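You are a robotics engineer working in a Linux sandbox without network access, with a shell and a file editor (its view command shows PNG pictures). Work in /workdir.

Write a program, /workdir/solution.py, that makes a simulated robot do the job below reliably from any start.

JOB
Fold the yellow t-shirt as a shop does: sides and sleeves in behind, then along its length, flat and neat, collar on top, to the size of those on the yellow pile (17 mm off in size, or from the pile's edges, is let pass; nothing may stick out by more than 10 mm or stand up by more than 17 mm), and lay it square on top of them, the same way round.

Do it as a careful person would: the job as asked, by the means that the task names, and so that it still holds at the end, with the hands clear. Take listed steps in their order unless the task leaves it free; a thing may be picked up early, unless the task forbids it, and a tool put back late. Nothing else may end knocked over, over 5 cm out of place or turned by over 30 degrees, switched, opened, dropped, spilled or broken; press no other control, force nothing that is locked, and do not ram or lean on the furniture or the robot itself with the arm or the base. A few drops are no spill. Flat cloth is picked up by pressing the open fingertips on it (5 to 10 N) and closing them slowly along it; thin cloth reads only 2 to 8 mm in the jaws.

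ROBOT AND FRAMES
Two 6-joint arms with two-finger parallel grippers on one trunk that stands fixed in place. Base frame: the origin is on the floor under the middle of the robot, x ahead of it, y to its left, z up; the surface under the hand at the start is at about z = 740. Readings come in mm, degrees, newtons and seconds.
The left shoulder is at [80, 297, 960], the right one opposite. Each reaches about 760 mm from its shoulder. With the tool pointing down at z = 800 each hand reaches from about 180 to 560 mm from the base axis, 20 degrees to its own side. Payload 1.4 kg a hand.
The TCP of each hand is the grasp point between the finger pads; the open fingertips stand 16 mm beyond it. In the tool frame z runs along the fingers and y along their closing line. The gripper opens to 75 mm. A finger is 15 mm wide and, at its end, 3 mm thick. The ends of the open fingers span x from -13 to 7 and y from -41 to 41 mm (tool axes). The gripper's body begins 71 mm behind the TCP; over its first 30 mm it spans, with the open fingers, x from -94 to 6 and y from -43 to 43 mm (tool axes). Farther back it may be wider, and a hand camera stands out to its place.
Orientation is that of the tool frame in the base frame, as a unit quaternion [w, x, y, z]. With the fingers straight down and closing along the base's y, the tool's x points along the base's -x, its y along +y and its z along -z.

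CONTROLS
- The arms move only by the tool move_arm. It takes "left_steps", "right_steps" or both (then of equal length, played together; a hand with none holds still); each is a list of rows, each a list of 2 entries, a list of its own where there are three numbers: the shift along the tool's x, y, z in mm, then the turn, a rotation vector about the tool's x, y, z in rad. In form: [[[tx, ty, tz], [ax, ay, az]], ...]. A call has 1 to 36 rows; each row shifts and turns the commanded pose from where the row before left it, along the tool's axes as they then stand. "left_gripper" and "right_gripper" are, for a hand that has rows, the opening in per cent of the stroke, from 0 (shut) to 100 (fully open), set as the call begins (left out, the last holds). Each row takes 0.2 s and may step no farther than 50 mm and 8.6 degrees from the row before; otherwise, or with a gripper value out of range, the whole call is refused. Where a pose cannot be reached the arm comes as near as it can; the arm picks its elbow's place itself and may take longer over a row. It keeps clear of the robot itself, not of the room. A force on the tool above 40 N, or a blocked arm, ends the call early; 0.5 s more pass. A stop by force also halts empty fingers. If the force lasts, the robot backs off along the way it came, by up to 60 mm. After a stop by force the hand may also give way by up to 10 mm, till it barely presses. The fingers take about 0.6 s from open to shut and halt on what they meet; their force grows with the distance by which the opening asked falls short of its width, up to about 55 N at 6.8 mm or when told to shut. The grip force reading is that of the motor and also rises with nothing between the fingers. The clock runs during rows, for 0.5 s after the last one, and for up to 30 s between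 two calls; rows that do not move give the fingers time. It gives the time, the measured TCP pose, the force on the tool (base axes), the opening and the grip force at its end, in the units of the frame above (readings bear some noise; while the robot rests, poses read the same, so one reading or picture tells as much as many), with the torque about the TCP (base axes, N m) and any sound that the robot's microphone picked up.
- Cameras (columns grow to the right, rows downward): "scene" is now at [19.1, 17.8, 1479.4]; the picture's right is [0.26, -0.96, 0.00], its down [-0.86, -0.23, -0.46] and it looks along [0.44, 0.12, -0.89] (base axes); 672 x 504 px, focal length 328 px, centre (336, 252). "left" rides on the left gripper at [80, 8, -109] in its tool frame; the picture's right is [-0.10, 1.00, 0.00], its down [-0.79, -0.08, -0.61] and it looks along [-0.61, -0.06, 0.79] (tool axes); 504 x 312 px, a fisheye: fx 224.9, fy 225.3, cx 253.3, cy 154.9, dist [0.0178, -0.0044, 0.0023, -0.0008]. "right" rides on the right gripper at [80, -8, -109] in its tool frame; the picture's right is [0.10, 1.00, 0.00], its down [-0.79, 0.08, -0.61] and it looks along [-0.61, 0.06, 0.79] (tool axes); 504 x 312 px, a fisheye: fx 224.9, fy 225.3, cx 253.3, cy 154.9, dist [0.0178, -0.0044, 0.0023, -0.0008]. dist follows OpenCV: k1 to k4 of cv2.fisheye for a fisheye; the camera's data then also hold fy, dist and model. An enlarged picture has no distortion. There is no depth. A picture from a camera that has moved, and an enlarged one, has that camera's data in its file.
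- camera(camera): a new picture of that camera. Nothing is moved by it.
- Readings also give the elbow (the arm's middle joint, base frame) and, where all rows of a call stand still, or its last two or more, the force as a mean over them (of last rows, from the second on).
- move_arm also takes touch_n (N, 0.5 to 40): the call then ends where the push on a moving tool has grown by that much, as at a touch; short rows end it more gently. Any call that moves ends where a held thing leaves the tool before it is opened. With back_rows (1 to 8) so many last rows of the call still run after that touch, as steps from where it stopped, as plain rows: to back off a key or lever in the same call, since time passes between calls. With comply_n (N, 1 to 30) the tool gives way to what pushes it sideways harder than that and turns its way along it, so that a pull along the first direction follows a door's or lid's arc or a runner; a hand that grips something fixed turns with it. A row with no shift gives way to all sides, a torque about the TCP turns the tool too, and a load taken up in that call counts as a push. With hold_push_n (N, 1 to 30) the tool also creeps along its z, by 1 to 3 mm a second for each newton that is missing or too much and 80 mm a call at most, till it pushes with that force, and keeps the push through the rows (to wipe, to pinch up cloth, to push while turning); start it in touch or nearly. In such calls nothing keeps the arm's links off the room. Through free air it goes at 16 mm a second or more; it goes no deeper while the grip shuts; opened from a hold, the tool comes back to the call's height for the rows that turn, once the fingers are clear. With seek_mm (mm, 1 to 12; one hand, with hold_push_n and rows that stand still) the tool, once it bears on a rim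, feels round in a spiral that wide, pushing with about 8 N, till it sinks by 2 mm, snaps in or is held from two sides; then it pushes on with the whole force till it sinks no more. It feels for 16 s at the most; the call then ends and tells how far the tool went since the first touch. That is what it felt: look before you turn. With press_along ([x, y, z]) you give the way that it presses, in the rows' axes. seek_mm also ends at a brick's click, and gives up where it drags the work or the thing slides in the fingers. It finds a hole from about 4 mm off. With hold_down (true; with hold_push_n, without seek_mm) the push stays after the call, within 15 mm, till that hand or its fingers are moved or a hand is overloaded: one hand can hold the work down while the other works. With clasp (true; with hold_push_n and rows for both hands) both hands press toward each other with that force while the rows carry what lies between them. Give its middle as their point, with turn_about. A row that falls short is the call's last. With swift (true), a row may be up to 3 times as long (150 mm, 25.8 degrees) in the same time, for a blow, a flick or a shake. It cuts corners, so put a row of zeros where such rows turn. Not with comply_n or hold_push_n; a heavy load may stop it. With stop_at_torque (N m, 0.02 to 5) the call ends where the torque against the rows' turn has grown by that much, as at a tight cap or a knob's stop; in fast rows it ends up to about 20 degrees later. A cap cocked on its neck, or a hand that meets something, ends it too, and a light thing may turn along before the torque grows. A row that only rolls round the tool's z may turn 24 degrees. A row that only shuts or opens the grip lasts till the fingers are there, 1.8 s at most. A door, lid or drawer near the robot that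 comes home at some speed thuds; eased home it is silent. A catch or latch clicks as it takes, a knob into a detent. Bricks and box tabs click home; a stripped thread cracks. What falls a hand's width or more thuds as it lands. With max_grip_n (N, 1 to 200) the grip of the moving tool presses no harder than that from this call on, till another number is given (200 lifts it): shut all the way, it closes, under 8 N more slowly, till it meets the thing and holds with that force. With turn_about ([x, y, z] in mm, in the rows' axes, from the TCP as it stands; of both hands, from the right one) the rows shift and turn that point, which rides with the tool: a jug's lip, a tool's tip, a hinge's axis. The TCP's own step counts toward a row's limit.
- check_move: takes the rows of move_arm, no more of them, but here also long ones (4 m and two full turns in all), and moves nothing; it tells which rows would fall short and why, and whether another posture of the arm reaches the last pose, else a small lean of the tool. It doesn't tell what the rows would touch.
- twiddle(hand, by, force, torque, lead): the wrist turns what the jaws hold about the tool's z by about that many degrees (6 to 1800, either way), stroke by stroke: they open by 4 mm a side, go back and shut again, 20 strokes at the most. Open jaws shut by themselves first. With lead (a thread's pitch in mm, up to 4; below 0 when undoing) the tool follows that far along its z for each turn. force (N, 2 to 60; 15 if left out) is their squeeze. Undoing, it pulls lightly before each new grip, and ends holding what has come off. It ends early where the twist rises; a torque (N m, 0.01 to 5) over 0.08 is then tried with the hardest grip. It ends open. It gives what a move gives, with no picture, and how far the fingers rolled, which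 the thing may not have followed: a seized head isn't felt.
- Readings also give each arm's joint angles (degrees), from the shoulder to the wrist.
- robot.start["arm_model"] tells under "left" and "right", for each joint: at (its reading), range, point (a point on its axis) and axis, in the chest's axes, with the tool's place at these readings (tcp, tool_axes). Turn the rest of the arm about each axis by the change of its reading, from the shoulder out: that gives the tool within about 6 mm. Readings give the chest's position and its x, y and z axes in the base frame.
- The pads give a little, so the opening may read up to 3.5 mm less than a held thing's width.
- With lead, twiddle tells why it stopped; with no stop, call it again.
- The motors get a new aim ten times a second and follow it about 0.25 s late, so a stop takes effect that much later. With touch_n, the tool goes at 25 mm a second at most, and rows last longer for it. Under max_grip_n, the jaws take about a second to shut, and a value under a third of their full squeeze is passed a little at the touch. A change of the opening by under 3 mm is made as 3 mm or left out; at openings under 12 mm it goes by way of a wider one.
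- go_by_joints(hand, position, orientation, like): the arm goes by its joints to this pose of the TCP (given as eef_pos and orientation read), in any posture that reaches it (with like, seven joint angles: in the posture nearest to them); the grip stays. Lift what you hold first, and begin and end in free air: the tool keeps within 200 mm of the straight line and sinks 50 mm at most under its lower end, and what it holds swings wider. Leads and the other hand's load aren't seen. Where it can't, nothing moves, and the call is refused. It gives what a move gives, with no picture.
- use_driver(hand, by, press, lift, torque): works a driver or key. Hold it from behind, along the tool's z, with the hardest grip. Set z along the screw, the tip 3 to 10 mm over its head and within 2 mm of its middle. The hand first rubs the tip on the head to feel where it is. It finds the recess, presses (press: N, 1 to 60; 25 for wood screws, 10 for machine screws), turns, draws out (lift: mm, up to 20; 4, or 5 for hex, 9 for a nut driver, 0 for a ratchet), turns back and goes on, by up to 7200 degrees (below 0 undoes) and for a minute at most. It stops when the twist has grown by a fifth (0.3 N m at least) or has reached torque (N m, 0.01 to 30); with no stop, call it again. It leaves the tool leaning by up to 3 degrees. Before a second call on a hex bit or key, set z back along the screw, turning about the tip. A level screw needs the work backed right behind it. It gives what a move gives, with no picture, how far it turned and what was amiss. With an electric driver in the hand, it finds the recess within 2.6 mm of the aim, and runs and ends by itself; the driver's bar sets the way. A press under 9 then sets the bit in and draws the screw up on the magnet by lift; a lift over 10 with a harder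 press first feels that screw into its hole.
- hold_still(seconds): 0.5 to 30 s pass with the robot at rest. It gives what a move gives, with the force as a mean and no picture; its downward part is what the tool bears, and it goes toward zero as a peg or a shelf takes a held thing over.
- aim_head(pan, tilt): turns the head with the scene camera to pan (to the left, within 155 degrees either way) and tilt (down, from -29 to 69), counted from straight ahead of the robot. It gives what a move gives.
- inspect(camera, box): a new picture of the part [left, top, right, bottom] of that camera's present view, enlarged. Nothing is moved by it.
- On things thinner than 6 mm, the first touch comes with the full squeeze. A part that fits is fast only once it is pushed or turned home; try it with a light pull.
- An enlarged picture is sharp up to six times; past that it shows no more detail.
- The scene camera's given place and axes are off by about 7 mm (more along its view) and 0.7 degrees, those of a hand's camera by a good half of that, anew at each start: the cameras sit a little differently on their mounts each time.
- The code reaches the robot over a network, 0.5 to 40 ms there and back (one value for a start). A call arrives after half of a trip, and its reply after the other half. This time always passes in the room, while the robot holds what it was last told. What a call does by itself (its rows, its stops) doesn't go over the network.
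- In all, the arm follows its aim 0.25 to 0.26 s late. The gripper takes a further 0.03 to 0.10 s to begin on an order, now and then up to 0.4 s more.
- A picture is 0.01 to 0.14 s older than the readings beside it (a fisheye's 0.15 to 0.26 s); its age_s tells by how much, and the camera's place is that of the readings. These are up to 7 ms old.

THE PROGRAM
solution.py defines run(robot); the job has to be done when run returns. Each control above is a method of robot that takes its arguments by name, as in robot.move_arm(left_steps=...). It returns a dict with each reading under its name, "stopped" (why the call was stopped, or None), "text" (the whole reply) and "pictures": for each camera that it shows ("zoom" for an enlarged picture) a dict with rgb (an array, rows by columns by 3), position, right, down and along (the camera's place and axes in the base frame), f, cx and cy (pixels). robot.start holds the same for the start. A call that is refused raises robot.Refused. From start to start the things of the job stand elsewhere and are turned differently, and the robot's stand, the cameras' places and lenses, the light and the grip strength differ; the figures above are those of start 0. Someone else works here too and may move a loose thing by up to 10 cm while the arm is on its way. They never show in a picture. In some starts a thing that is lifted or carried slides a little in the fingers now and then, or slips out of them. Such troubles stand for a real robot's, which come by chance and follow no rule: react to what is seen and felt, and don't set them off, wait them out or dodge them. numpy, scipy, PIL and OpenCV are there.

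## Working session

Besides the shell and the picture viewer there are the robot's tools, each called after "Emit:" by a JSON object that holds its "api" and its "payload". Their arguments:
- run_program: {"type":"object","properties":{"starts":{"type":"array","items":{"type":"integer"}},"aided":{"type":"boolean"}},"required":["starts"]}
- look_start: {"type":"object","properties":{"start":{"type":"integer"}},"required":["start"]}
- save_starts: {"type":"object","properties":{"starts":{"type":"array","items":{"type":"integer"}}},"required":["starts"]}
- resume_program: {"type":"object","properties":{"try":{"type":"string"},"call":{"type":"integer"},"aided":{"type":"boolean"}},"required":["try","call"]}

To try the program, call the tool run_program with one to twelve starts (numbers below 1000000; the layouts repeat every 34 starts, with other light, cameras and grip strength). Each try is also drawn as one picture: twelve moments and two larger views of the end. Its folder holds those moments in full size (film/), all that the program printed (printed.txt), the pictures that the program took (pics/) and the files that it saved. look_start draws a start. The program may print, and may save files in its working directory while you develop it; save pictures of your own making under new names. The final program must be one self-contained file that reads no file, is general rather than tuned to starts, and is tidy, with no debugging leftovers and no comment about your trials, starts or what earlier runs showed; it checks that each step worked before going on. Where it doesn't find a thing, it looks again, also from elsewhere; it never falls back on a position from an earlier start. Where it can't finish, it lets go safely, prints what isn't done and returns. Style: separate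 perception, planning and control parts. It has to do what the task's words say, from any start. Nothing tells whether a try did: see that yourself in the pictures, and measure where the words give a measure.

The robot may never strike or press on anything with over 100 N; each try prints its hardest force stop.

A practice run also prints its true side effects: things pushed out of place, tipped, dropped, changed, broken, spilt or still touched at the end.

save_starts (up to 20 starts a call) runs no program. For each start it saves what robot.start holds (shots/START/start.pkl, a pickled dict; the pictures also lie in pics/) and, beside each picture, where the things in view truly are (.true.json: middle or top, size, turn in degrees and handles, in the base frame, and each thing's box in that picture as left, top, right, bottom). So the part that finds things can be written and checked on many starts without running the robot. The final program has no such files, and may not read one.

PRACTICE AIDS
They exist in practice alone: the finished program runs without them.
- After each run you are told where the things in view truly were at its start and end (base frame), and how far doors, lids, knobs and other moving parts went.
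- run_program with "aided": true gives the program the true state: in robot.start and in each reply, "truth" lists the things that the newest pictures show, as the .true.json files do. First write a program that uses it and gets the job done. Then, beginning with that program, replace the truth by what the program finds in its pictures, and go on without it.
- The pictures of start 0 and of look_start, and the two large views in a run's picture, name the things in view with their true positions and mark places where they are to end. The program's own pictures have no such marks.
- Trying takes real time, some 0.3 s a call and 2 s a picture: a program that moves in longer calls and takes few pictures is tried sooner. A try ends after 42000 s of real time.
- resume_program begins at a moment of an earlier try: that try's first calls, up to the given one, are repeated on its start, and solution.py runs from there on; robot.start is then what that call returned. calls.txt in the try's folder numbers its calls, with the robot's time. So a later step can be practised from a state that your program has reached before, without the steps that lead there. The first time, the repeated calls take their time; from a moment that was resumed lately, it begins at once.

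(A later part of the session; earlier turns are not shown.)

```bash
cd /workdir/dev; sed -n 331,651p f1.py
```

```text
    def shows_all_of(self, mask):
        return self.seen[ndimage.binary_dilation(mask, iterations=3)].all()


def match_outline(evidence, outline, angles):
    """The frame in which the outline holds most of the evidence and has least of it around."""
    step, size, middle = 4, 60, (outline[:, 0].max() / 2, 0)
    coarse = cv2.resize(evidence.astype(np.float32), None, fx=1 / step, fy=1 / step, interpolation=cv2.INTER_AREA)
    coarse = cv2.copyMakeBorder(coarse, size, size, size, size, cv2.BORDER_CONSTANT, value=-0.5)
    matches = []
    for angle in angles:
        shape = Frame((0, 0), angle).put(outline - middle)
        body = np.zeros((2 * size + 1, 2 * size + 1), np.uint8)
        cv2.fillPoly(body, [np.round(size - shape[:, ::-1] / (GRID.CELL * step)).astype(np.int32)], 1)
        rim = cv2.dilate(body, np.ones((7, 7), np.uint8)) - body
        _, score, _, place = cv2.minMaxLoc(cv2.matchTemplate(coarse, body - rim.astype(np.float32), cv2.TM_CCORR))
        matches.append((score, angle, place))
    _, angle, place = max(matches)
    return Frame.through(middle, GRID.point((np.array(place) + 0.5) * step), angle)


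def find_pile(view, shirt):
    """The frame of the pile's top shirt, or None. What lies in the polygon `shirt` is left out."""
    camera = view.camera
    plate = rectangle(*PLATE[:, 0], PLATE[1, 1])
    unknown = ndimage.binary_dilation(GRID.fill(camera.seen_at(shirt, TABLE_Z, view.z)), iterations=5)
    unknown |= GRID.fill(camera.seen_at(plate, PLATE[1, 2], view.z))
    rough = match_outline(np.where(unknown, -0.1, view.cloth - 0.5), PILE_OUTLINE, range(-90, 90, 4))
    field, points = GRID.distance(view.cloth & ~unknown), along_outline(PILE_OUTLINE, 4)
    rim = rough.put(points)
    facing = ((camera.position[:2] - rim) * outward_normals(rim, 3)).sum(1) > 0
    clear = GRID.sample(GRID.distance(unknown), rim) > 20
    if clear.mean() < 0.4:
        return None

    def gaps(x):
        """Sides that face the camera stand out from the table at their foot, and less exactly."""
        edge = Frame(x[:2], x[2]).put(points)
        edge[facing] = camera.seen_at(edge[facing], TABLE_Z + 4, view.z)
        return (GRID.sample(field, edge) * np.where(facing, 0.3, 1.0))[clear]

    x = np.r_[rough.origin, rough.angle]
    for width in (12, 3):
        x = least_squares(gaps, x, loss="cauchy", f_scale=width, x_scale=[1, 1, 0.4]).x
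    return Frame(x[:2], x[2]) if (np.abs(gaps(x)) < 6).mean() > 0.75 else None


class Shirt:
    """The shirt as it was seen at one stage of the folding."""

    def __init__(self, stage, view, mask):
        self.stage, self.view, self.mask, self.field = stage, view, mask, GRID.distance(mask)

    def _cells(self, frame, u, v):
        return GRID.sample(self.mask.astype(np.float32), frame.at(*np.meshgrid(u, v, indexing="ij"))) > 0.5

    def side_edge(self, frame, side, u_range):
        """u and v along the cloth's left (side 1) or right (side -1) edge."""
        u, v = np.arange(*u_range, dtype=float), np.arange(-300.0, 300.0)
        cells = self._cells(frame, u, v)
        return u[cells.any(1)], side * np.where(cells[cells.any(1)], side * v, -np.inf).max(1)

    def end_edge(self, frame, end, v_range):
        """v and u along the cloth's collar end (end 1) or other end (end -1)."""
        u, v = np.arange(-60.0, 520.0), np.arange(*v_range, dtype=float)
        cells = self._cells(frame, u, v).T
        return v[cells.any(1)], end * np.where(cells[cells.any(1)], end * u, -np.inf).max(1)


class SpreadShirt(Shirt):
    """A shirt lying wide. Its outline is bent smoothly onto the cloth's edge, to tell where each point has got to."""

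    KNOTS = np.array([(u, v) for u in (0, 110, 220, 330, 440) for v in (-260, -130, 0, 130, 260)], float)
    FREEDOM = np.r_[40, 25, 25, [9] * len(KNOTS)]

    def __init__(self, stage, view, mask, guess):
        super().__init__(stage, view, mask)
        self.guess, self.weights = guess, np.zeros((len(self.FREEDOM), 2))
        points, edge = along_outline(stage.outline, 5), guess.local(GRID.contour(mask))
        edge, edge_normals, basis = edge[::3], outward_normals(edge, 4)[::3], self._basis(points)
        for width in (30, 30, 20, 20, 14, 10, 10, 7, 7, 5, 5, 4, 4):
            bent = points + basis @ self.weights
            normals = outward_normals(bent, 1)
            ours, theirs = np.c_[bent, width * normals], np.c_[edge, width * edge_normals]
            i = np.r_[np.arange(len(bent)), cKDTree(ours).query(theirs)[1]]
            j = np.r_[cKDTree(theirs).query(ours)[1], np.arange(len(edge))]
            gaps = np.linalg.norm(edge[j] - bent[i], axis=1)
            trust = 1 / (1 + (gaps / width) ** 2) / width
            ways = np.vstack([normals[i], 0.15 * normals[i, ::-1] * (1, -1)]) * np.tile(trust, 2)[:, None]
            rows = (np.tile(basis[i], (2, 1))[:, :, None] * ways[:, None]).reshape(len(ways), -1)
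            wanted = (np.tile(edge[j] - points[i], (2, 1)) * ways).sum(1)
            self.weights = np.linalg.solve(rows.T @ rows + 4 * np.eye(rows.shape[1]), rows.T @ wanted).reshape(-1, 2)
        self.fits = (gaps < 8).mean() > 0.72 and np.abs(self.weights[1:]).max() < 3.5
        hem, collar = self.at((0, 0)), self.at((430, 0))
        self.frame = Frame(hem, guess.angle + wrap(bearing(collar - hem) - guess.angle))
        note(f"{stage.name}: shift {guess.local(hem)} {self.frame.angle - guess.angle:.1f} share {(gaps < 8).mean():.2f} strain {np.abs(self.weights[1:]).max():.1f} at {self.frame.put(OPEN_MIDDLE)} {self.frame.angle:.1f}")
        keep(stage.name, view, self.frame, [self.at(along_outline(stage.outline, 10))])

    def _basis(self, points):
        bumps = np.exp(-((points[..., None, :] - self.KNOTS) ** 2).sum(-1) / (2 * 110 ** 2))
        return np.concatenate([np.ones_like(points[..., :1]), (points - (220, 0)) / 200, bumps], -1) * self.FREEDOM

    def at(self, points):
        points = np.asarray(points, float)
        return self.guess.put(points + self._basis(points) @ self.weights)


class FoldedShirt(Shirt):
    """A shirt with both sides folded in: its frame runs along them."""

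    def __init__(self, stage, view, mask, guess):
        super().__init__(stage, view, mask)
        length = stage.outline[:, 0].max()
        frame = Frame.through((length / 2, 0), GRID.xy[mask].mean(0), guess.angle)
        for _ in range(3):
            slope, offset = np.mean([line_fit(*self.side_edge(frame, side, (20, length - 45))) for side in (1, -1)], 0)
            frame = frame.moved((0, offset), np.degrees(np.arctan(slope)))
            frame = frame.moved((np.median(self.end_edge(frame, -1, (-70, 70))[1]), 0))
        self.frame = Frame(frame.origin, wrap(frame.angle))
        self.sides = {side: self.side_edge(frame, side, (10, length - 35)) for side in (1, -1)}
        self.collar_end = self.end_edge(frame, 1, (-85, 85))
        self.length = np.percentile(self.collar_end[1], 95)
        self.width = np.median(self.sides[1][1]) - np.median(self.sides[-1][1])
        self.fits = abs(self.length - length) < 50 and abs(self.width - FOLDED_WIDTH) < 40
        ring = frame.local(GRID.contour(mask))
        self.rim = np.c_[ring, outward_normals(ring, 5)][::2]
        note(f"{stage.name}: at {frame.origin} {frame.angle:.1f} shift {guess.local(frame.origin)} {frame.angle - guess.angle:.1f} left {self.sides[1][1][::int(length / 10)]} right {self.sides[-1][1][::int(length / 10)]} end {self.length:.0f} width {self.width:.0f} {self.collar_end[1][::17]}")
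        keep(stage.name, view, frame, [frame.put(stage.outline)], z=view.z, u=(-40, length + 30), v=(-150, 150))

    def side_at(self, side, u):
        return float(np.interp(u, *self.sides[side]))


class Packet(FoldedShirt):
    """The fully folded shirt. Where its edges don't stand out, it is followed by its print."""

    PRINT_U, PRINT_V = (6, 170), (-57, 58)

    def __init__(self, stage, view, mask, guess):
        super().__init__(stage, view, mask, guess)
        # A thick thing seen at a slant looks larger than it is; two heights together leave its true outline.
        self.field = GRID.distance(mask & View(view.camera, view.z - 4).cloth & View(view.camera, view.z + 4).cloth)
        self.template = self._print(view.camera, ink(view.camera.rgb), self.frame, TABLE_Z + PRINT_HEIGHT, 0)

    def _print(self, camera, image, frame, z, margin):
        u, v = (np.arange(a - margin, b + margin, GRID.CELL) for a, b in (self.PRINT_U, self.PRINT_V))
        pixels = camera.pixels(frame.at(*np.meshgrid(u, v, indexing="ij")), z)
        return cv2.GaussianBlur(cv2.remap(image, pixels, None, cv2.INTER_LINEAR), (0, 0), 1.2)

    def find_print(self, camera, guess, reach=45, turn=24):
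        """The shirt's frame on the pile as its print tells it, or None."""
        image, found = ink(camera.rgb), []
        for angle in np.arange(-turn, turn + 1, 1.5):
            frame = guess.moved((0, 0), angle, FOLDED_MIDDLE)
            seen = self._print(camera, image, frame, PILE_TOP_Z + PRINT_HEIGHT, reach)
            scores = np.nan_to_num(cv2.matchTemplate(seen, self.template, cv2.TM_CCOEFF_NORMED))
            _, score, _, place = cv2.minMaxLoc(scores)
            found.append((score, frame.angle, *frame.put(np.array(place[::-1]) * GRID.CELL - reach + FOLDED_MIDDLE)))
        found = np.array(found)
        _, angle, *middle = np.average(found, 0, np.exp((found[:, 0] - found[:, 0].max()) / 0.015))
        note(f"  print {guess.local(middle) - FOLDED_MIDDLE} {angle - guess.angle:.1f} score {found[:, 0].max():.2f}")
        return Frame.through(FOLDED_MIDDLE, middle, angle) if found[:, 0].max() > 0.45 else None

    def find_on_pile(self, camera, bare, guess):
        """The shirt's frame on the pile, seen from above, or None. `bare` is the distance field of the pile alone.

        The print gives a first idea; then the outlines of shirt and pile together have to make the one that is seen.
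        """
        printed = self.find_print(camera, guess)
        if printed is None:
            return None
        rays = edge_rays(camera)
        heights = np.interp(printed.local(camera.hit(rays, PILE_TOP_Z + 12))[:, 0], (150, 215), (PRINT_HEIGHT - 2, 7))
        edge = printed.local(camera.hit(rays, PILE_TOP_Z + heights)) - FOLDED_MIDDLE
        to_pile = GRID.sample(bare, camera.hit(rays, PILE_RIM_Z))
        near = np.nonzero((np.minimum(to_pile, GRID.sample(self.field, self.frame.put(edge + FOLDED_MIDDLE))) < 25)
                          & (to_pile > -8))[0]
        if len(near) < 100:
            return printed
        edge, to_pile = edge[near[::len(near) // 100]], to_pile[near[::len(near) // 100]]
        steps = np.arange(-20, 21, 2.0)
        moves = np.stack(np.meshgrid(steps, steps, steps[::2] / 2), -1).reshape(-1, 3)
        (u, v), (cos, sin) = np.moveaxis(edge - moves[:, None, :2], -1, 0), direction(moves[:, 2:])
        points = np.stack([u * cos + v * sin, v * cos - u * sin], -1)
        gaps = np.minimum(GRID.sample(self.field, self.frame.put(points + FOLDED_MIDDLE)), to_pile)
        costs = 12 * np.log1p((gaps / 4) ** 2).mean(1) + ((moves / (7, 7, 4)) ** 2).sum(1) / 2
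        move = np.average(moves, 0, np.exp(costs.min() - costs))
        note(f"  union {move} cost {costs.min():.1f} overhang {np.percentile(to_pile, [50, 90, 98])}")
        return printed.moved(move[:2], move[2], FOLDED_MIDDLE)


@dataclass(eq=False)
class Stage:
    """A stage of the folding: the shirt's outline, the height at which it shows, and how it is measured."""
    name: str
    outline: np.ndarray
    z: float
    kind: type


OPEN = Stage("open", OPEN_OUTLINE, TABLE_Z + 2, SpreadShirt)
FLAPPED = Stage("folded on one side", FLAPPED_OUTLINE, TABLE_Z + 2, SpreadShirt)
STRIP = Stage("folded on both sides", rectangle(0, 430, FOLDED_WIDTH / 2), TABLE_Z + 6, FoldedShirt)
PACKET = Stage("folded", rectangle(0, 225, FOLDED_WIDTH / 2), TABLE_Z + 14, Packet)


def follow_edges(view, mask, rim, guess, reach, turn):
    """The frame in which the rim (u, v, outward normal) lies on the cloth's edge, or None. The robot may hide some."""
    bright = view.render(brightness(view.camera.rgb, 1.0))
    dark = ndimage.binary_dilation(bright < 0.5 * np.percentile(bright[mask], 25), iterations=3) & ~mask
    field, dark, points, normals = GRID.distance(mask), dark.astype(np.float32), rim[:, :2], rim[:, 2:]

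    def place(x):
        return guess.moved(x[:2], x[2], points.mean(0))

    def gaps(x):
        hidden = GRID.sample(dark, place(x).put(points + 5 * normals)) > 0.5
        return np.where(hidden, 4.0, GRID.sample(field, place(x).put(points)))

    def fit(x, width):
        return least_squares(gaps, x, loss="cauchy", f_scale=width, x_scale=[1, 1, 0.6], max_nfev=15)

    shifts = (-0.6 * reach, 0, 0.6 * reach)
    starts = sorted(((du, dv, angle) for du in shifts for dv in shifts for angle in (-turn / 2, turn / 2)),
                    key=lambda x: np.minimum(np.abs(gaps(x)), 25).sum())
    x = fit(min((fit(x, 6) for x in starts[:3]), key=lambda result: result.cost).x, 2.5).x
    note(f"  edges {x} share {(np.abs(gaps(x)) < 3.5).mean():.2f}")
    sound = (np.abs(gaps(x)) < 3.5).mean() > 0.35 and np.hypot(*x[:2]) < 1.6 * reach and abs(x[2]) < 2 * turn
    return place(x) if sound else None


class Eyes:
    """Finds the shirt and the pile with the scene camera."""

    AIMS = ((-10, 60), (-24, 64), (4, 56), (-10, 60))      # of the head: pan and tilt

    def __init__(self, robot):
        self.robot, self.scene, self.pile, self.pile_view = robot, None, None, None
        self.alarmed = False

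    def close_up(self, polygon, z):
        """An enlarged picture of the polygon."""
        pixels, size = self.scene.pixels(polygon, z), np.array(self.scene.rgb.shape[1::-1])
        half = min((np.ptp(pixels, axis=0) / size).max(), 1) * size / 2
        middle = np.clip((pixels.max(0) + pixels.min(0)) / 2, half, size - half)
        box = [int(x) for x in np.r_[middle - half, middle + half]]
        return Camera(self.robot.inspect(camera="scene", box=box)["pictures"]["zoom"])

    def _view(self, polygon, z):
        return View(self.close_up(polygon, z), z, polygon)

    def _off_pile(self):
        return True if self.pile is None else ~GRID.fill(self.pile.put(rectangle(-14, 234, 106)))

    def glimpse(self, stage, guess):
        """The patch of cloth that lies where the shirt is guessed to be."""
        around = rectangle(-60, stage.outline[:, 0].max() + 60, 300 if stage.kind is SpreadShirt else 200)
        view = self._view(guess.put(around), stage.z)
        return Shirt(stage, view, view.patch(guess.put(stage.outline), self._off_pile()))

    def _measure(self, stage, guess):
        """The shirt near the guess, if it lies there as it should at this stage; else None."""
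        seen = self.glimpse(stage, guess)
        fullness = GRID.area(seen.mask) / abs(signed_area(stage.outline))
        note(f"  area {fullness:.2f} whole {seen.view.shows_all_of(seen.mask)}")
        if not (0.72 < fullness < 1.25 and seen.view.shows_all_of(seen.mask)):
            return None
        shirt = stage.kind(stage, seen.view, seen.mask, guess)
        return shirt if shirt.fits else None

    def search(self, stages):
        """Look all over the table for the pile, and for the shirt at one of the (stage, angles)."""
        for pan, tilt in self.AIMS:
            self.robot.aim_head(pan=pan, tilt=tilt)
            self.scene = Camera(self.robot.camera(camera="scene")["pictures"]["scene"])
            for stage, angles in stages:
                rough = match_outline((View(self.scene, stage.z).cloth & self._off_pile()) - 0.5, stage.outline, angles)
                pile = find_pile(View(self.scene, PILE_RIM_Z), rough.put(stage.outline))
                note(f"SEARCH {stage.name} aim {pan} rough {rough.origin} {rough.angle:.0f} pile {pile and (pile.put(PILE_MIDDLE), round(pile.angle, 1))}")
                self.pile = pile or self.pile
                shirt = self.pile and self._measure(stage, rough)
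                if shirt:
                    return shirt
        raise Setback("the shirt can't be found lying flat" if self.pile else "the pile can't be found")

    def find(self, places):
        """The shirt at one of the (stage, frame), or wherever else it has got to."""
        for stage, frame in places:
            shirt = self._measure(stage, frame)
            if shirt:
                return shirt
        return self.search([(stage, frame.angle + np.arange(-40, 41, 4)) for stage, frame in places])

    def measure_pile(self, packet):
        """Look closely at the pile. Gives False if it isn't where it was, after searching for it."""
        self.pile_view = self._view(self.pile.put(rectangle(-120, 350, 220)), PILE_RIM_Z)
        pile = find_pile(self.pile_view, packet.frame.put(rectangle(0, packet.length, packet.width / 2 + 5)))
        note(f"PILE {pile and (pile.put((108, 0)), round(pile.angle, 1))}")
        if pile is None:
            self.search([(PACKET, [packet.frame.angle])])
        self.pile = pile or self.pile
        return pile is not None

    def check_unmoved(self, view):
        """Make sure that no cloth has come to lie where the view showed none. Twice in a row, it is only the light."""
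        bare = view.seen & GRID.fill(view.polygon) & (GRID.distance(view.cloth) > 8)
        new = ndimage.binary_opening(self._view(view.polygon, view.z).cloth & bare, iterations=2)
        note(f"  new cloth {GRID.area(new):.0f}")
        self.alarmed = GRID.area(new) > 1500 and not self.alarmed
        if self.alarmed:
            raise Setback("something on the table has been moved")

    def follow(self, shirt, part, guess, reach, turn):
        """The frame of a folded shirt that is being pulled, from a part of its rim that is on the table; or None."""
        rim = shirt.rim[part(*shirt.rim[:, :2].T)]
        view = self._view(guess.put(rim[:, :2].mean(0) + rectangle(-160, 160, 160)), shirt.stage.z)
        mask = view.patch(guess.put(rim[:, :2].mean(0) + rectangle(-50, 50, 50)))
        found = follow_edges(view, mask, rim, guess, reach, turn) if mask.any() else None
        keep("follow", view, guess, [(found or guess).put(rim[i:i + 1, :2]) for i in range(0, len(rim), 2)], z=view.z, u=(-90, 330), v=(-190, 190))
        return found
```

```bash
cd /workdir/dev; cat f2.py; cat lib.py; cat ends.py; cat tl.sh; cat tops.py; ls /workdir /workdir/dev
```

```text
# ---------------------------------------------------------------- planning: the arms

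HANDS = ("left", "right")
OTHER = {"left": "right", "right": "left"}
SIDE = {"left": 1, "right": -1}
UP = np.array([0.0, 0.0, 1.0])
TIP, TIP_HALF_WIDTH = np.array([-2.0, 0.0, 16.0]), 8.0      # the middle of the fingers' ends, in tool axes
JOINT_LIMITS = np.radians([[-130, 130], [-60, 105], [34, 152], [-81, 81], [12, 168], [-112, 112]])
JOINT_STEP = 0.25                                           # the most that a joint turns in one row
# Balls (link, x, y, z, radius) that hold an arm: upper arm, forearm, wrist and hand, each in its own axes.
ARM_BALLS = np.array([[0, 0, 0, 0, 50], [0, 65, 0, 2, 44], [0, 132, 0, 0, 50], [0, 201, 0, 0, 48], [0, 280, 0, 2, 60],
                      [1, 61, 0, 26, 46], [1, 31, 0, 58, 85], [1, 115, 0, 10, 40], [1, 162, 0, 0, 30],
                      [1, 211, 0, 18, 42], [1, 250, 0, -22, 39], [2, 14, 0, -2, 49], [2, 96, 0, 24, 35],
                      [3, 85, 0, -118, 18], [3, 40, 0, -115, 10], [3, -85, 53, -64, 15], [3, -85, -53, -64, 15],
                      [3, -46, 0, -159, 32], [3, -44, 0, -100, 35], [3, -15, 45, -48, 15], [3, -15, -45, -48, 15],
                      [3, -3, 30, 0, 10], [3, -3, -30, 0, 10]])
# Balls (x, y, z, radius; tool axes) that must stay off the table: the camera, the gripper's body and the wrist.
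HAND_BALLS = np.array([[80, 0, -109, 27], [40, 0, -115, 12], [-88, 37, -80, 10], [-88, -37, -80, 10],
                       [0, 37, -80, 10], [0, -37, -80, 10], [-44, 0, -140, 45], [-44, 0, -205, 52]], float)
ARM_GAP, PLATE_GAP, SHOULDER_GAP = 38.0, 18.0, 68.0       # the last from the shoulder's upright axis


def quaternion_matrix(q):
    return Rot.from_quat([q[1], q[2], q[3], q[0]]).as_matrix()


def cross(a, b):
    return a[..., [1, 2, 0]] * b[..., [2, 0, 1]] - a[..., [2, 0, 1]] * b[..., [1, 2, 0]]


def ball_gaps(a, b):
    return np.linalg.norm(a[:, None] - b[None], axis=2) - ARM_BALLS[:, 4, None] - ARM_BALLS[:, 4]


@dataclass
class Goal:
    """Where the fingertips are to be, and how the hand should stand.

    The jaws close across the heading. Lean points the fingers along the heading; tilt raises the left finger.
    Slack 0 holds tilt and heading fast, slack 1 lets them yield to the reach; the lean always yields.
    A firm goal (1) keeps an edge that was pinched at this lean pointing along the heading, whatever else yields.
    All of the hand but the fingers stays over the floor.
    """
    tip: np.ndarray
    heading: float
    lean: float = 0.0
    tilt: float = 0.0
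    slack: float = 0.0
    floor: float = TABLE_Z
    firm: float = 0.0

    def toward(self, other, share):
        return Goal(*(a + (b - a) * share for a, b in zip(astuple(self), astuple(other))))

    def but(self, shift=(0, 0, 0), **changes):
        return replace(self, tip=self.tip + np.asarray(shift, float), **changes)

    def rows_to(self, other, step):
        """How many rows the way to the other goal takes, at this many mm a row."""
        turn = np.abs(np.subtract(astuple(other)[1:4], astuple(self)[1:4])).max()
        return max(1, int(np.ceil(max(np.linalg.norm(other.tip - self.tip) / step, turn / 6) - 0.05)))


class Chain:
    """One arm's joints and links."""

    JOINTS = [0, 1, 3, 4, 5, 6]

    def __init__(self, start, hand):
        model = start["arm_model"][hand]
        chest_axes, chest = np.array(start["chest axes"]), np.array(start["chest position"])
        self.zero = np.radians(np.array(model["at"])[self.JOINTS])
        self.points = np.array(model["point"])[self.JOINTS] @ chest_axes + chest
        axes = np.array(model["axis"])[self.JOINTS] @ chest_axes
        self.axes = axes / np.linalg.norm(axes, axis=1, keepdims=True)
        self.tcp = np.array(start[hand + "_eef_pos"], float)
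        self.tool = quaternion_matrix(start[hand + "_orientation"])
        self.side, self.base = SIDE[hand], self.points[0, :2]
        self.shoulder = np.array([[*self.base, PLATE[1, 2]], [*self.base, PLATE[1, 2] + 120]])
        self.shift, self.offsets = np.zeros(3), np.zeros(6)      # of the true arm from the one that is read

    def forward(self, q, shift=0.0):
        """TCP, tool axes, and a point on and the axis of each joint."""
        turn, place, points, axes = np.eye(3), np.zeros(3) + shift, [], []
        for axis, point, angle in zip(self.axes, self.points, q - self.zero):
            points.append(turn @ point + place)
            axes.append(turn @ axis)
            turn = turn @ cv2.Rodrigues(axis * angle)[0]
            place = points[-1] - turn @ point
        return turn @ self.tcp + place, turn @ self.tool, np.array(points), np.array(axes)

    def tip(self, q):
        tcp, tool, _, _ = self.forward(q, self.shift)
        return tcp + tool @ TIP - UP * TIP_HALF_WIDTH * abs(tool[2, 0])

    def goal(self, q, like):
        """The goal that this posture fulfils, otherwise like the given one."""
        tool = self.forward(q)[1]
        heading = like.heading + wrap(np.degrees(np.arctan2(-tool[0, 1], tool[1, 1])) - like.heading)
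        return replace(like, tip=self.tip(q), heading=heading, lean=np.degrees(np.arctan2(-tool[2, 0], -tool[2, 2])),
                       tilt=np.degrees(np.arcsin(tool[2, 1])))

    def balls(self, q):
        """The centres of the ARM_BALLS, as the robot itself reckons them."""
        tcp, tool, points, axes = self.forward(q - self.offsets)
        along = np.diff(points[1:5], axis=0)
        along /= np.linalg.norm(along, axis=1, keepdims=True)
        frames = np.r_[np.stack([along, np.tile(axes[1], (3, 1)), cross(along, axes[1])], -1), [tool]]
        link = ARM_BALLS[:, 0]
        return np.r_[points[1:4], [tcp]][link] + np.einsum("kij,kj->ki", frames[link], ARM_BALLS[:, 1:4])

    def _goal_misses(self, q, goal):
        """Pairs of a weighted miss and its slope: of the fingertips' place, the hand's stance, and the floor."""
        tcp, tool, points, axes = self.forward(q, self.shift)
        end = tcp + tool @ TIP
        yield from zip((end - UP * TIP_HALF_WIDTH * abs(tool[2, 0]) - goal.tip) / 0.3, cross(axes, end - points).T / 0.3)
        ahead, left = np.r_[direction(goal.heading), 0], np.r_[direction(goal.heading + 90), 0]
        tilt, lean = np.radians(goal.tilt), np.radians(goal.lean)
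        upright = UP * np.cos(tilt) - left * np.sin(tilt)
        if goal.firm > 0.5:
            edge = tool[:, 2] * np.sin(lean) - tool[:, 0] * np.cos(lean)
            right_angles = (tool[:, 1], upright, 6), (edge, left, 1), (edge, UP, 5)
        else:
            right_angles = ((tool[:, 1], upright, 0.7 + 14 * goal.slack), (tool[:, 1], ahead, 3 + 12 * goal.slack),
                            (tool[:, 2], ahead * np.cos(lean) + upright * np.sin(lean), 15))
        for axis, normal, give in right_angles:
            yield axis @ normal / np.radians(give), cross(axes, axis) @ normal / np.radians(give)
        centres = tcp + HAND_BALLS[:, :3] @ tool.T
        for centre, room in zip(centres, centres[:, 2] - goal.floor - HAND_BALLS[:, 3] - 10):
            if room < 0:
                yield room, cross(axes, centre - points) @ UP

    def _robot_misses(self, q, other, before, caution):
        """Pairs of a weighted miss and its slope: of the joints' limits, and the gaps to the trunk and the other arm."""
        beyond = q - self.offsets - np.clip(q - self.offsets, *(JOINT_LIMITS + caution * np.radians([3, -3])).T)
        if before is not None:
            beyond += q - np.clip(q, before - JOINT_STEP, before + JOINT_STEP)
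        yield from zip(beyond / 0.005, np.diag(beyond != 0) / 0.005)
        tcp, _, points, axes = self.forward(q, self.shift)
        if other is None and tcp[0] > 360:
            return
        own = self.balls(q)
        for box, gap in (PLATE, PLATE_GAP), (self.shoulder, SHOULDER_GAP):
            ways = own - np.clip(own, *box)
            ways[~ways.any(1)] = (1e-3, 0, 0)
            rooms = np.linalg.norm(ways, axis=1) - ARM_BALLS[:, 4] - gap - 8 * caution
            for i in np.nonzero((rooms < 0) & (ARM_BALLS[:, 0] == 3))[0]:
                yield rooms[i], cross(axes, own[i] - points) @ ways[i] / np.linalg.norm(ways[i])
        if other is not None:
            rooms = ball_gaps(own, other) - ARM_GAP - 12 * caution
            for i in np.nonzero(rooms.min(1) < 0)[0]:
                way, moving = own[i] - other[rooms[i].argmin()], np.arange(6) < (2, 3, 4, 6)[ARM_BALLS[i, 0]]
                yield rooms[i].min() / 2, cross(axes, own[i] - points) @ way / np.linalg.norm(way) * moving / 2

    def _rough_posture(self, goal):
        toward = bearing(goal.tip[:2] - self.base)
        roll = np.clip(wrap(goal.heading - toward), -105, 105)
        return np.radians([toward * np.sign(self.axes[0, 2]), 35, 95, 40, 90, roll * self.side])

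    def solve(self, goal, q=None, other=None, before=None, caution=0):
        """The posture that best meets the goal, and its cost (under 10 is good).

        It keeps clear of the other arm's balls, the more so with caution, and within a row of the posture before.
        """
        q, damping, step = self._rough_posture(goal) if q is None else q, 2.0, np.ones(6)
        for _ in range(60):
            pairs = [*self._goal_misses(q, goal), *self._robot_misses(q, other, before, caution)]
            misses, slopes = map(np.array, zip(*pairs))
            if np.abs(step).max() < 3e-4:
                break
            step = -np.linalg.solve(slopes.T @ slopes + damping * np.eye(6), slopes.T @ misses)
            step *= min(1.0, 0.15 / (np.abs(step).max() + 1e-12))
            q, damping = q + step, damping * 1.18
        return q, float(misses @ misses)

    def cost(self, goals):
        """How hard it is to meet these goals one after the other."""
        q, total = None, 0.0
        for goal in goals:
            q, cost = self.solve(goal, q)
            total += cost
        return total


def solve_both(chains, goals, postures, steady=False, caution=0):
    """The postures with those of the hands that have goals renewed, clear of each other. Steady: within one row."""
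    before, postures = postures if steady else {}, dict(postures)
    for hand, goal in goals.items():
        postures[hand], cost = chains[hand].solve(goal, postures.get(hand), None, before.get(hand), caution)
        hard(cost, hand, goal, postures[hand])
    for turn in range(4):
        balls = {hand: chains[hand].balls(postures[hand]) for hand in HANDS}
        if ball_gaps(*balls.values()).min() > ARM_GAP - 4 + 12 * caution:
            break
        for i, (hand, goal) in enumerate(goals.items()):
            clear, _ = chains[hand].solve(goal, postures[hand], balls[OTHER[hand]], before.get(hand), caution)
            halfway = len(goals) > 1 and turn == i == 0
            postures[hand] = (clear + postures[hand]) / 2 if halfway else clear
            balls[hand] = chains[hand].balls(postures[hand])
    return postures
import sys,os,glob,json,re,pickle
os.makedirs('/tmp/work',exist_ok=True); os.chdir('/tmp/work'); open('log.txt','w')
for _f in ('f1','f2','f3','f4','f5','dbg2'): exec(compile(open(f'/workdir/dev/{_f}.py').read(),_f+'.py','exec'))
sys.path.insert(0,'/workdir/dev')
from viz import sheet, load
def cam(f): return Camera(load(f))
def camd(d):
    c=Camera.__new__(Camera); c.__dict__.update(d); return c
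def runs(run): return sorted(glob.glob(f'/workdir/runs/{run}_start*'),key=lambda p:int(p.split('start')[-1].split('_')[0]))
piles={11:(409,-442,-17),24:(532,-420,-20)}
for _s in range(34):
    _t=[x for x in json.load(open(f'/workdir/shots/{_s}/pics/000_scene.true.json'))['things'] if 'folded' in x['name']]
    if _t: _t=max(_t,key=lambda x:x['centre'][2]); piles[_s]=(*_t['centre'][:2],_t['yaw']+90)
import sys,glob,re,ast,numpy as np
# ends.py RUN : truth in the frame of the top slab at each survey
np.set_printoptions(precision=0,suppress=True,linewidth=200)
def rot(a): a=np.radians(a); return np.array([[np.cos(a),np.sin(a)],[-np.sin(a),np.cos(a)]])
for d in sorted(glob.glob(f'/workdir/runs/{sys.argv[1]}_start*'),key=lambda p:int(p.split('start')[-1])):
    print('==',d.split('/')[-1]); top=top0=None; T=None
    for l in open(d+'/log.txt'):
        m=re.match(r'\s+SLAB top (.*)',l)
        if m: top=ast.literal_eval(m.group(1)); top0=top0 or top
        m=re.match(r'\s+TRUTH top (\d+) centre (\[.*?\]) corners (\[\[.*?\]\]) neck (\[.*?\]|None)',l)
        if m: T=[ast.literal_eval(x) for x in m.groups()]
        if l.startswith('folded:') and T: print('   table top',T[0]-740,'mid',T[1][2]-740, re.search(r'end \d+ width \d+',l).group(0))
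        if l.startswith('SURVEY') and T:
            loc=lambda p:(np.array(p)[...,:2]-top[0][:2])@rot(top[1]).T
            c=loc(T[2]); z=np.array(T[2])[:,2]; o=np.argsort(np.arctan2(c[:,1],c[:,0])); c=c[o]; z=z[o]
            s=re.findall(r'-?[\d.]+',l)[:3]
            print('   top',T[0]-782,'mid',T[1][2]-782,'c',loc(T[1]),'corners',' '.join(f'({a:.0f},{b:.0f},{k-782})' for (a,b),k in zip(c,z)),'neck',loc(T[3]),T[3][2]-782,'| survey',[round(float(x)) for x in s],'slab',((np.array(top[0])-top0[0])[:2]@rot(top0[1]).T),top[1]-top0[1])
#!/bin/sh
# tl.sh dir : log from the first PILE line on, compact
sed -n '/^PILE/,$p' $1/log.txt | grep -vE "new cloth|^\[press|^  area|  hard|direct|TRUTH|^\[l" | sed -E 's/array//g; s/ +/ /g; s/, /,/g' | cut -c1-${2:-190}
import sys,glob,os,numpy as np,cv2
from viz import sheet
from PIL import Image
# tops.py RUN names(comma) width [starts]
runs=sorted(glob.glob(f'/workdir/runs/{sys.argv[1]}_start*'),key=lambda p:int(p.split('start')[-1].split('_')[0]))
if len(sys.argv)>4: runs=[r for r in runs if r.split('start')[-1] in sys.argv[4].split(',')]
names=sys.argv[2].split(','); w=int(sys.argv[3]); ims=[]
runs=[r for r in runs if any(os.path.exists(f'{r}/top_{n}.png') for n in names)]
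for r in runs:
    for n in names:
        f=f'{r}/top_{n}.png'
        i=np.array(Image.open(f).convert('RGB')) if os.path.exists(f) else np.zeros((560,560,3),np.uint8)
        i=cv2.resize(i,(w,int(w*i.shape[0]/i.shape[1])),interpolation=cv2.INTER_AREA); cv2.putText(i,r.split('start')[-1]+':'+n,(3,14),0,.5,(255,255,255),2); cv2.putText(i,r.split('start')[-1]+':'+n,(3,14),0,.5,(0,0,0),1); ims.append(i)
cols=max(1,1700//w//len(names))*len(names)
sheet(ims,'/tmp/a.png',cols)
/workdir:
__pycache__
dev
pics
runs
shots
solution.py
start0

/workdir/dev:
base.py
coll.pkl
ctl.py
ctl0.py
ctl1.py
d0.py
d1.py
d2.py
d3.py
dbg.py
dbg2.py
ends.py
f1.py
f2.py
f3.py
f3_old.py
f4.py
f5.py
fake.py
fake2.py
fit1.py
fit2.py
fit3.py
fit4.py
fit5.py
fit6.py
fit7.py
fit8.py
fit9.py
head.py
job0.py
job1.py
job10.py
job11.py
job2.py
job3.py
job4.py
job5.py
job6.py
job7.py
job8.py
job9.py
kin.py
kin0.py
kin1.py
kin2.py
kin3.py
lib.py
mk.sh
mkf.sh
off.py
p10.py
p11.py
p12.py
p13.py
p14.py
p15.py
p16.py
p17.py
p18.py
p19.py
p2.py
p20.py
p3.py
p4.py
p5.py
p6.py
p7.py
p8.py
p9.py
p9a.py
per.py
per2.py
per3.py
pk.py
probe1.py
reach.py
sheet.py
stereo.py
t1.py
t10.py
t11.py
t12.py
t13.py
t14.py
t15.py
t16.py
t17.py
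t18.py
t19.py
t2.py
t20.py
t21.py
t22.py
t23.py
t24.py
t25.py
t26.py
t27.py
t28.py
t3.py
t30.py
t31.py
t32.py
t33.py
t34.py
t35.py
t36.py
t37.py
t38.py
t39.py
t4.py
t40.py
t41.py
t42.py
t43.py
t44.py
t45.py
t46.py
t47.py
t48.py
t5.py
t6.py
t7.py
t8.py
t9.py
tl.sh
tops.py
u1.py
u2.py
u3.py
u4.py
u5.py
viz.py
zs.py
```

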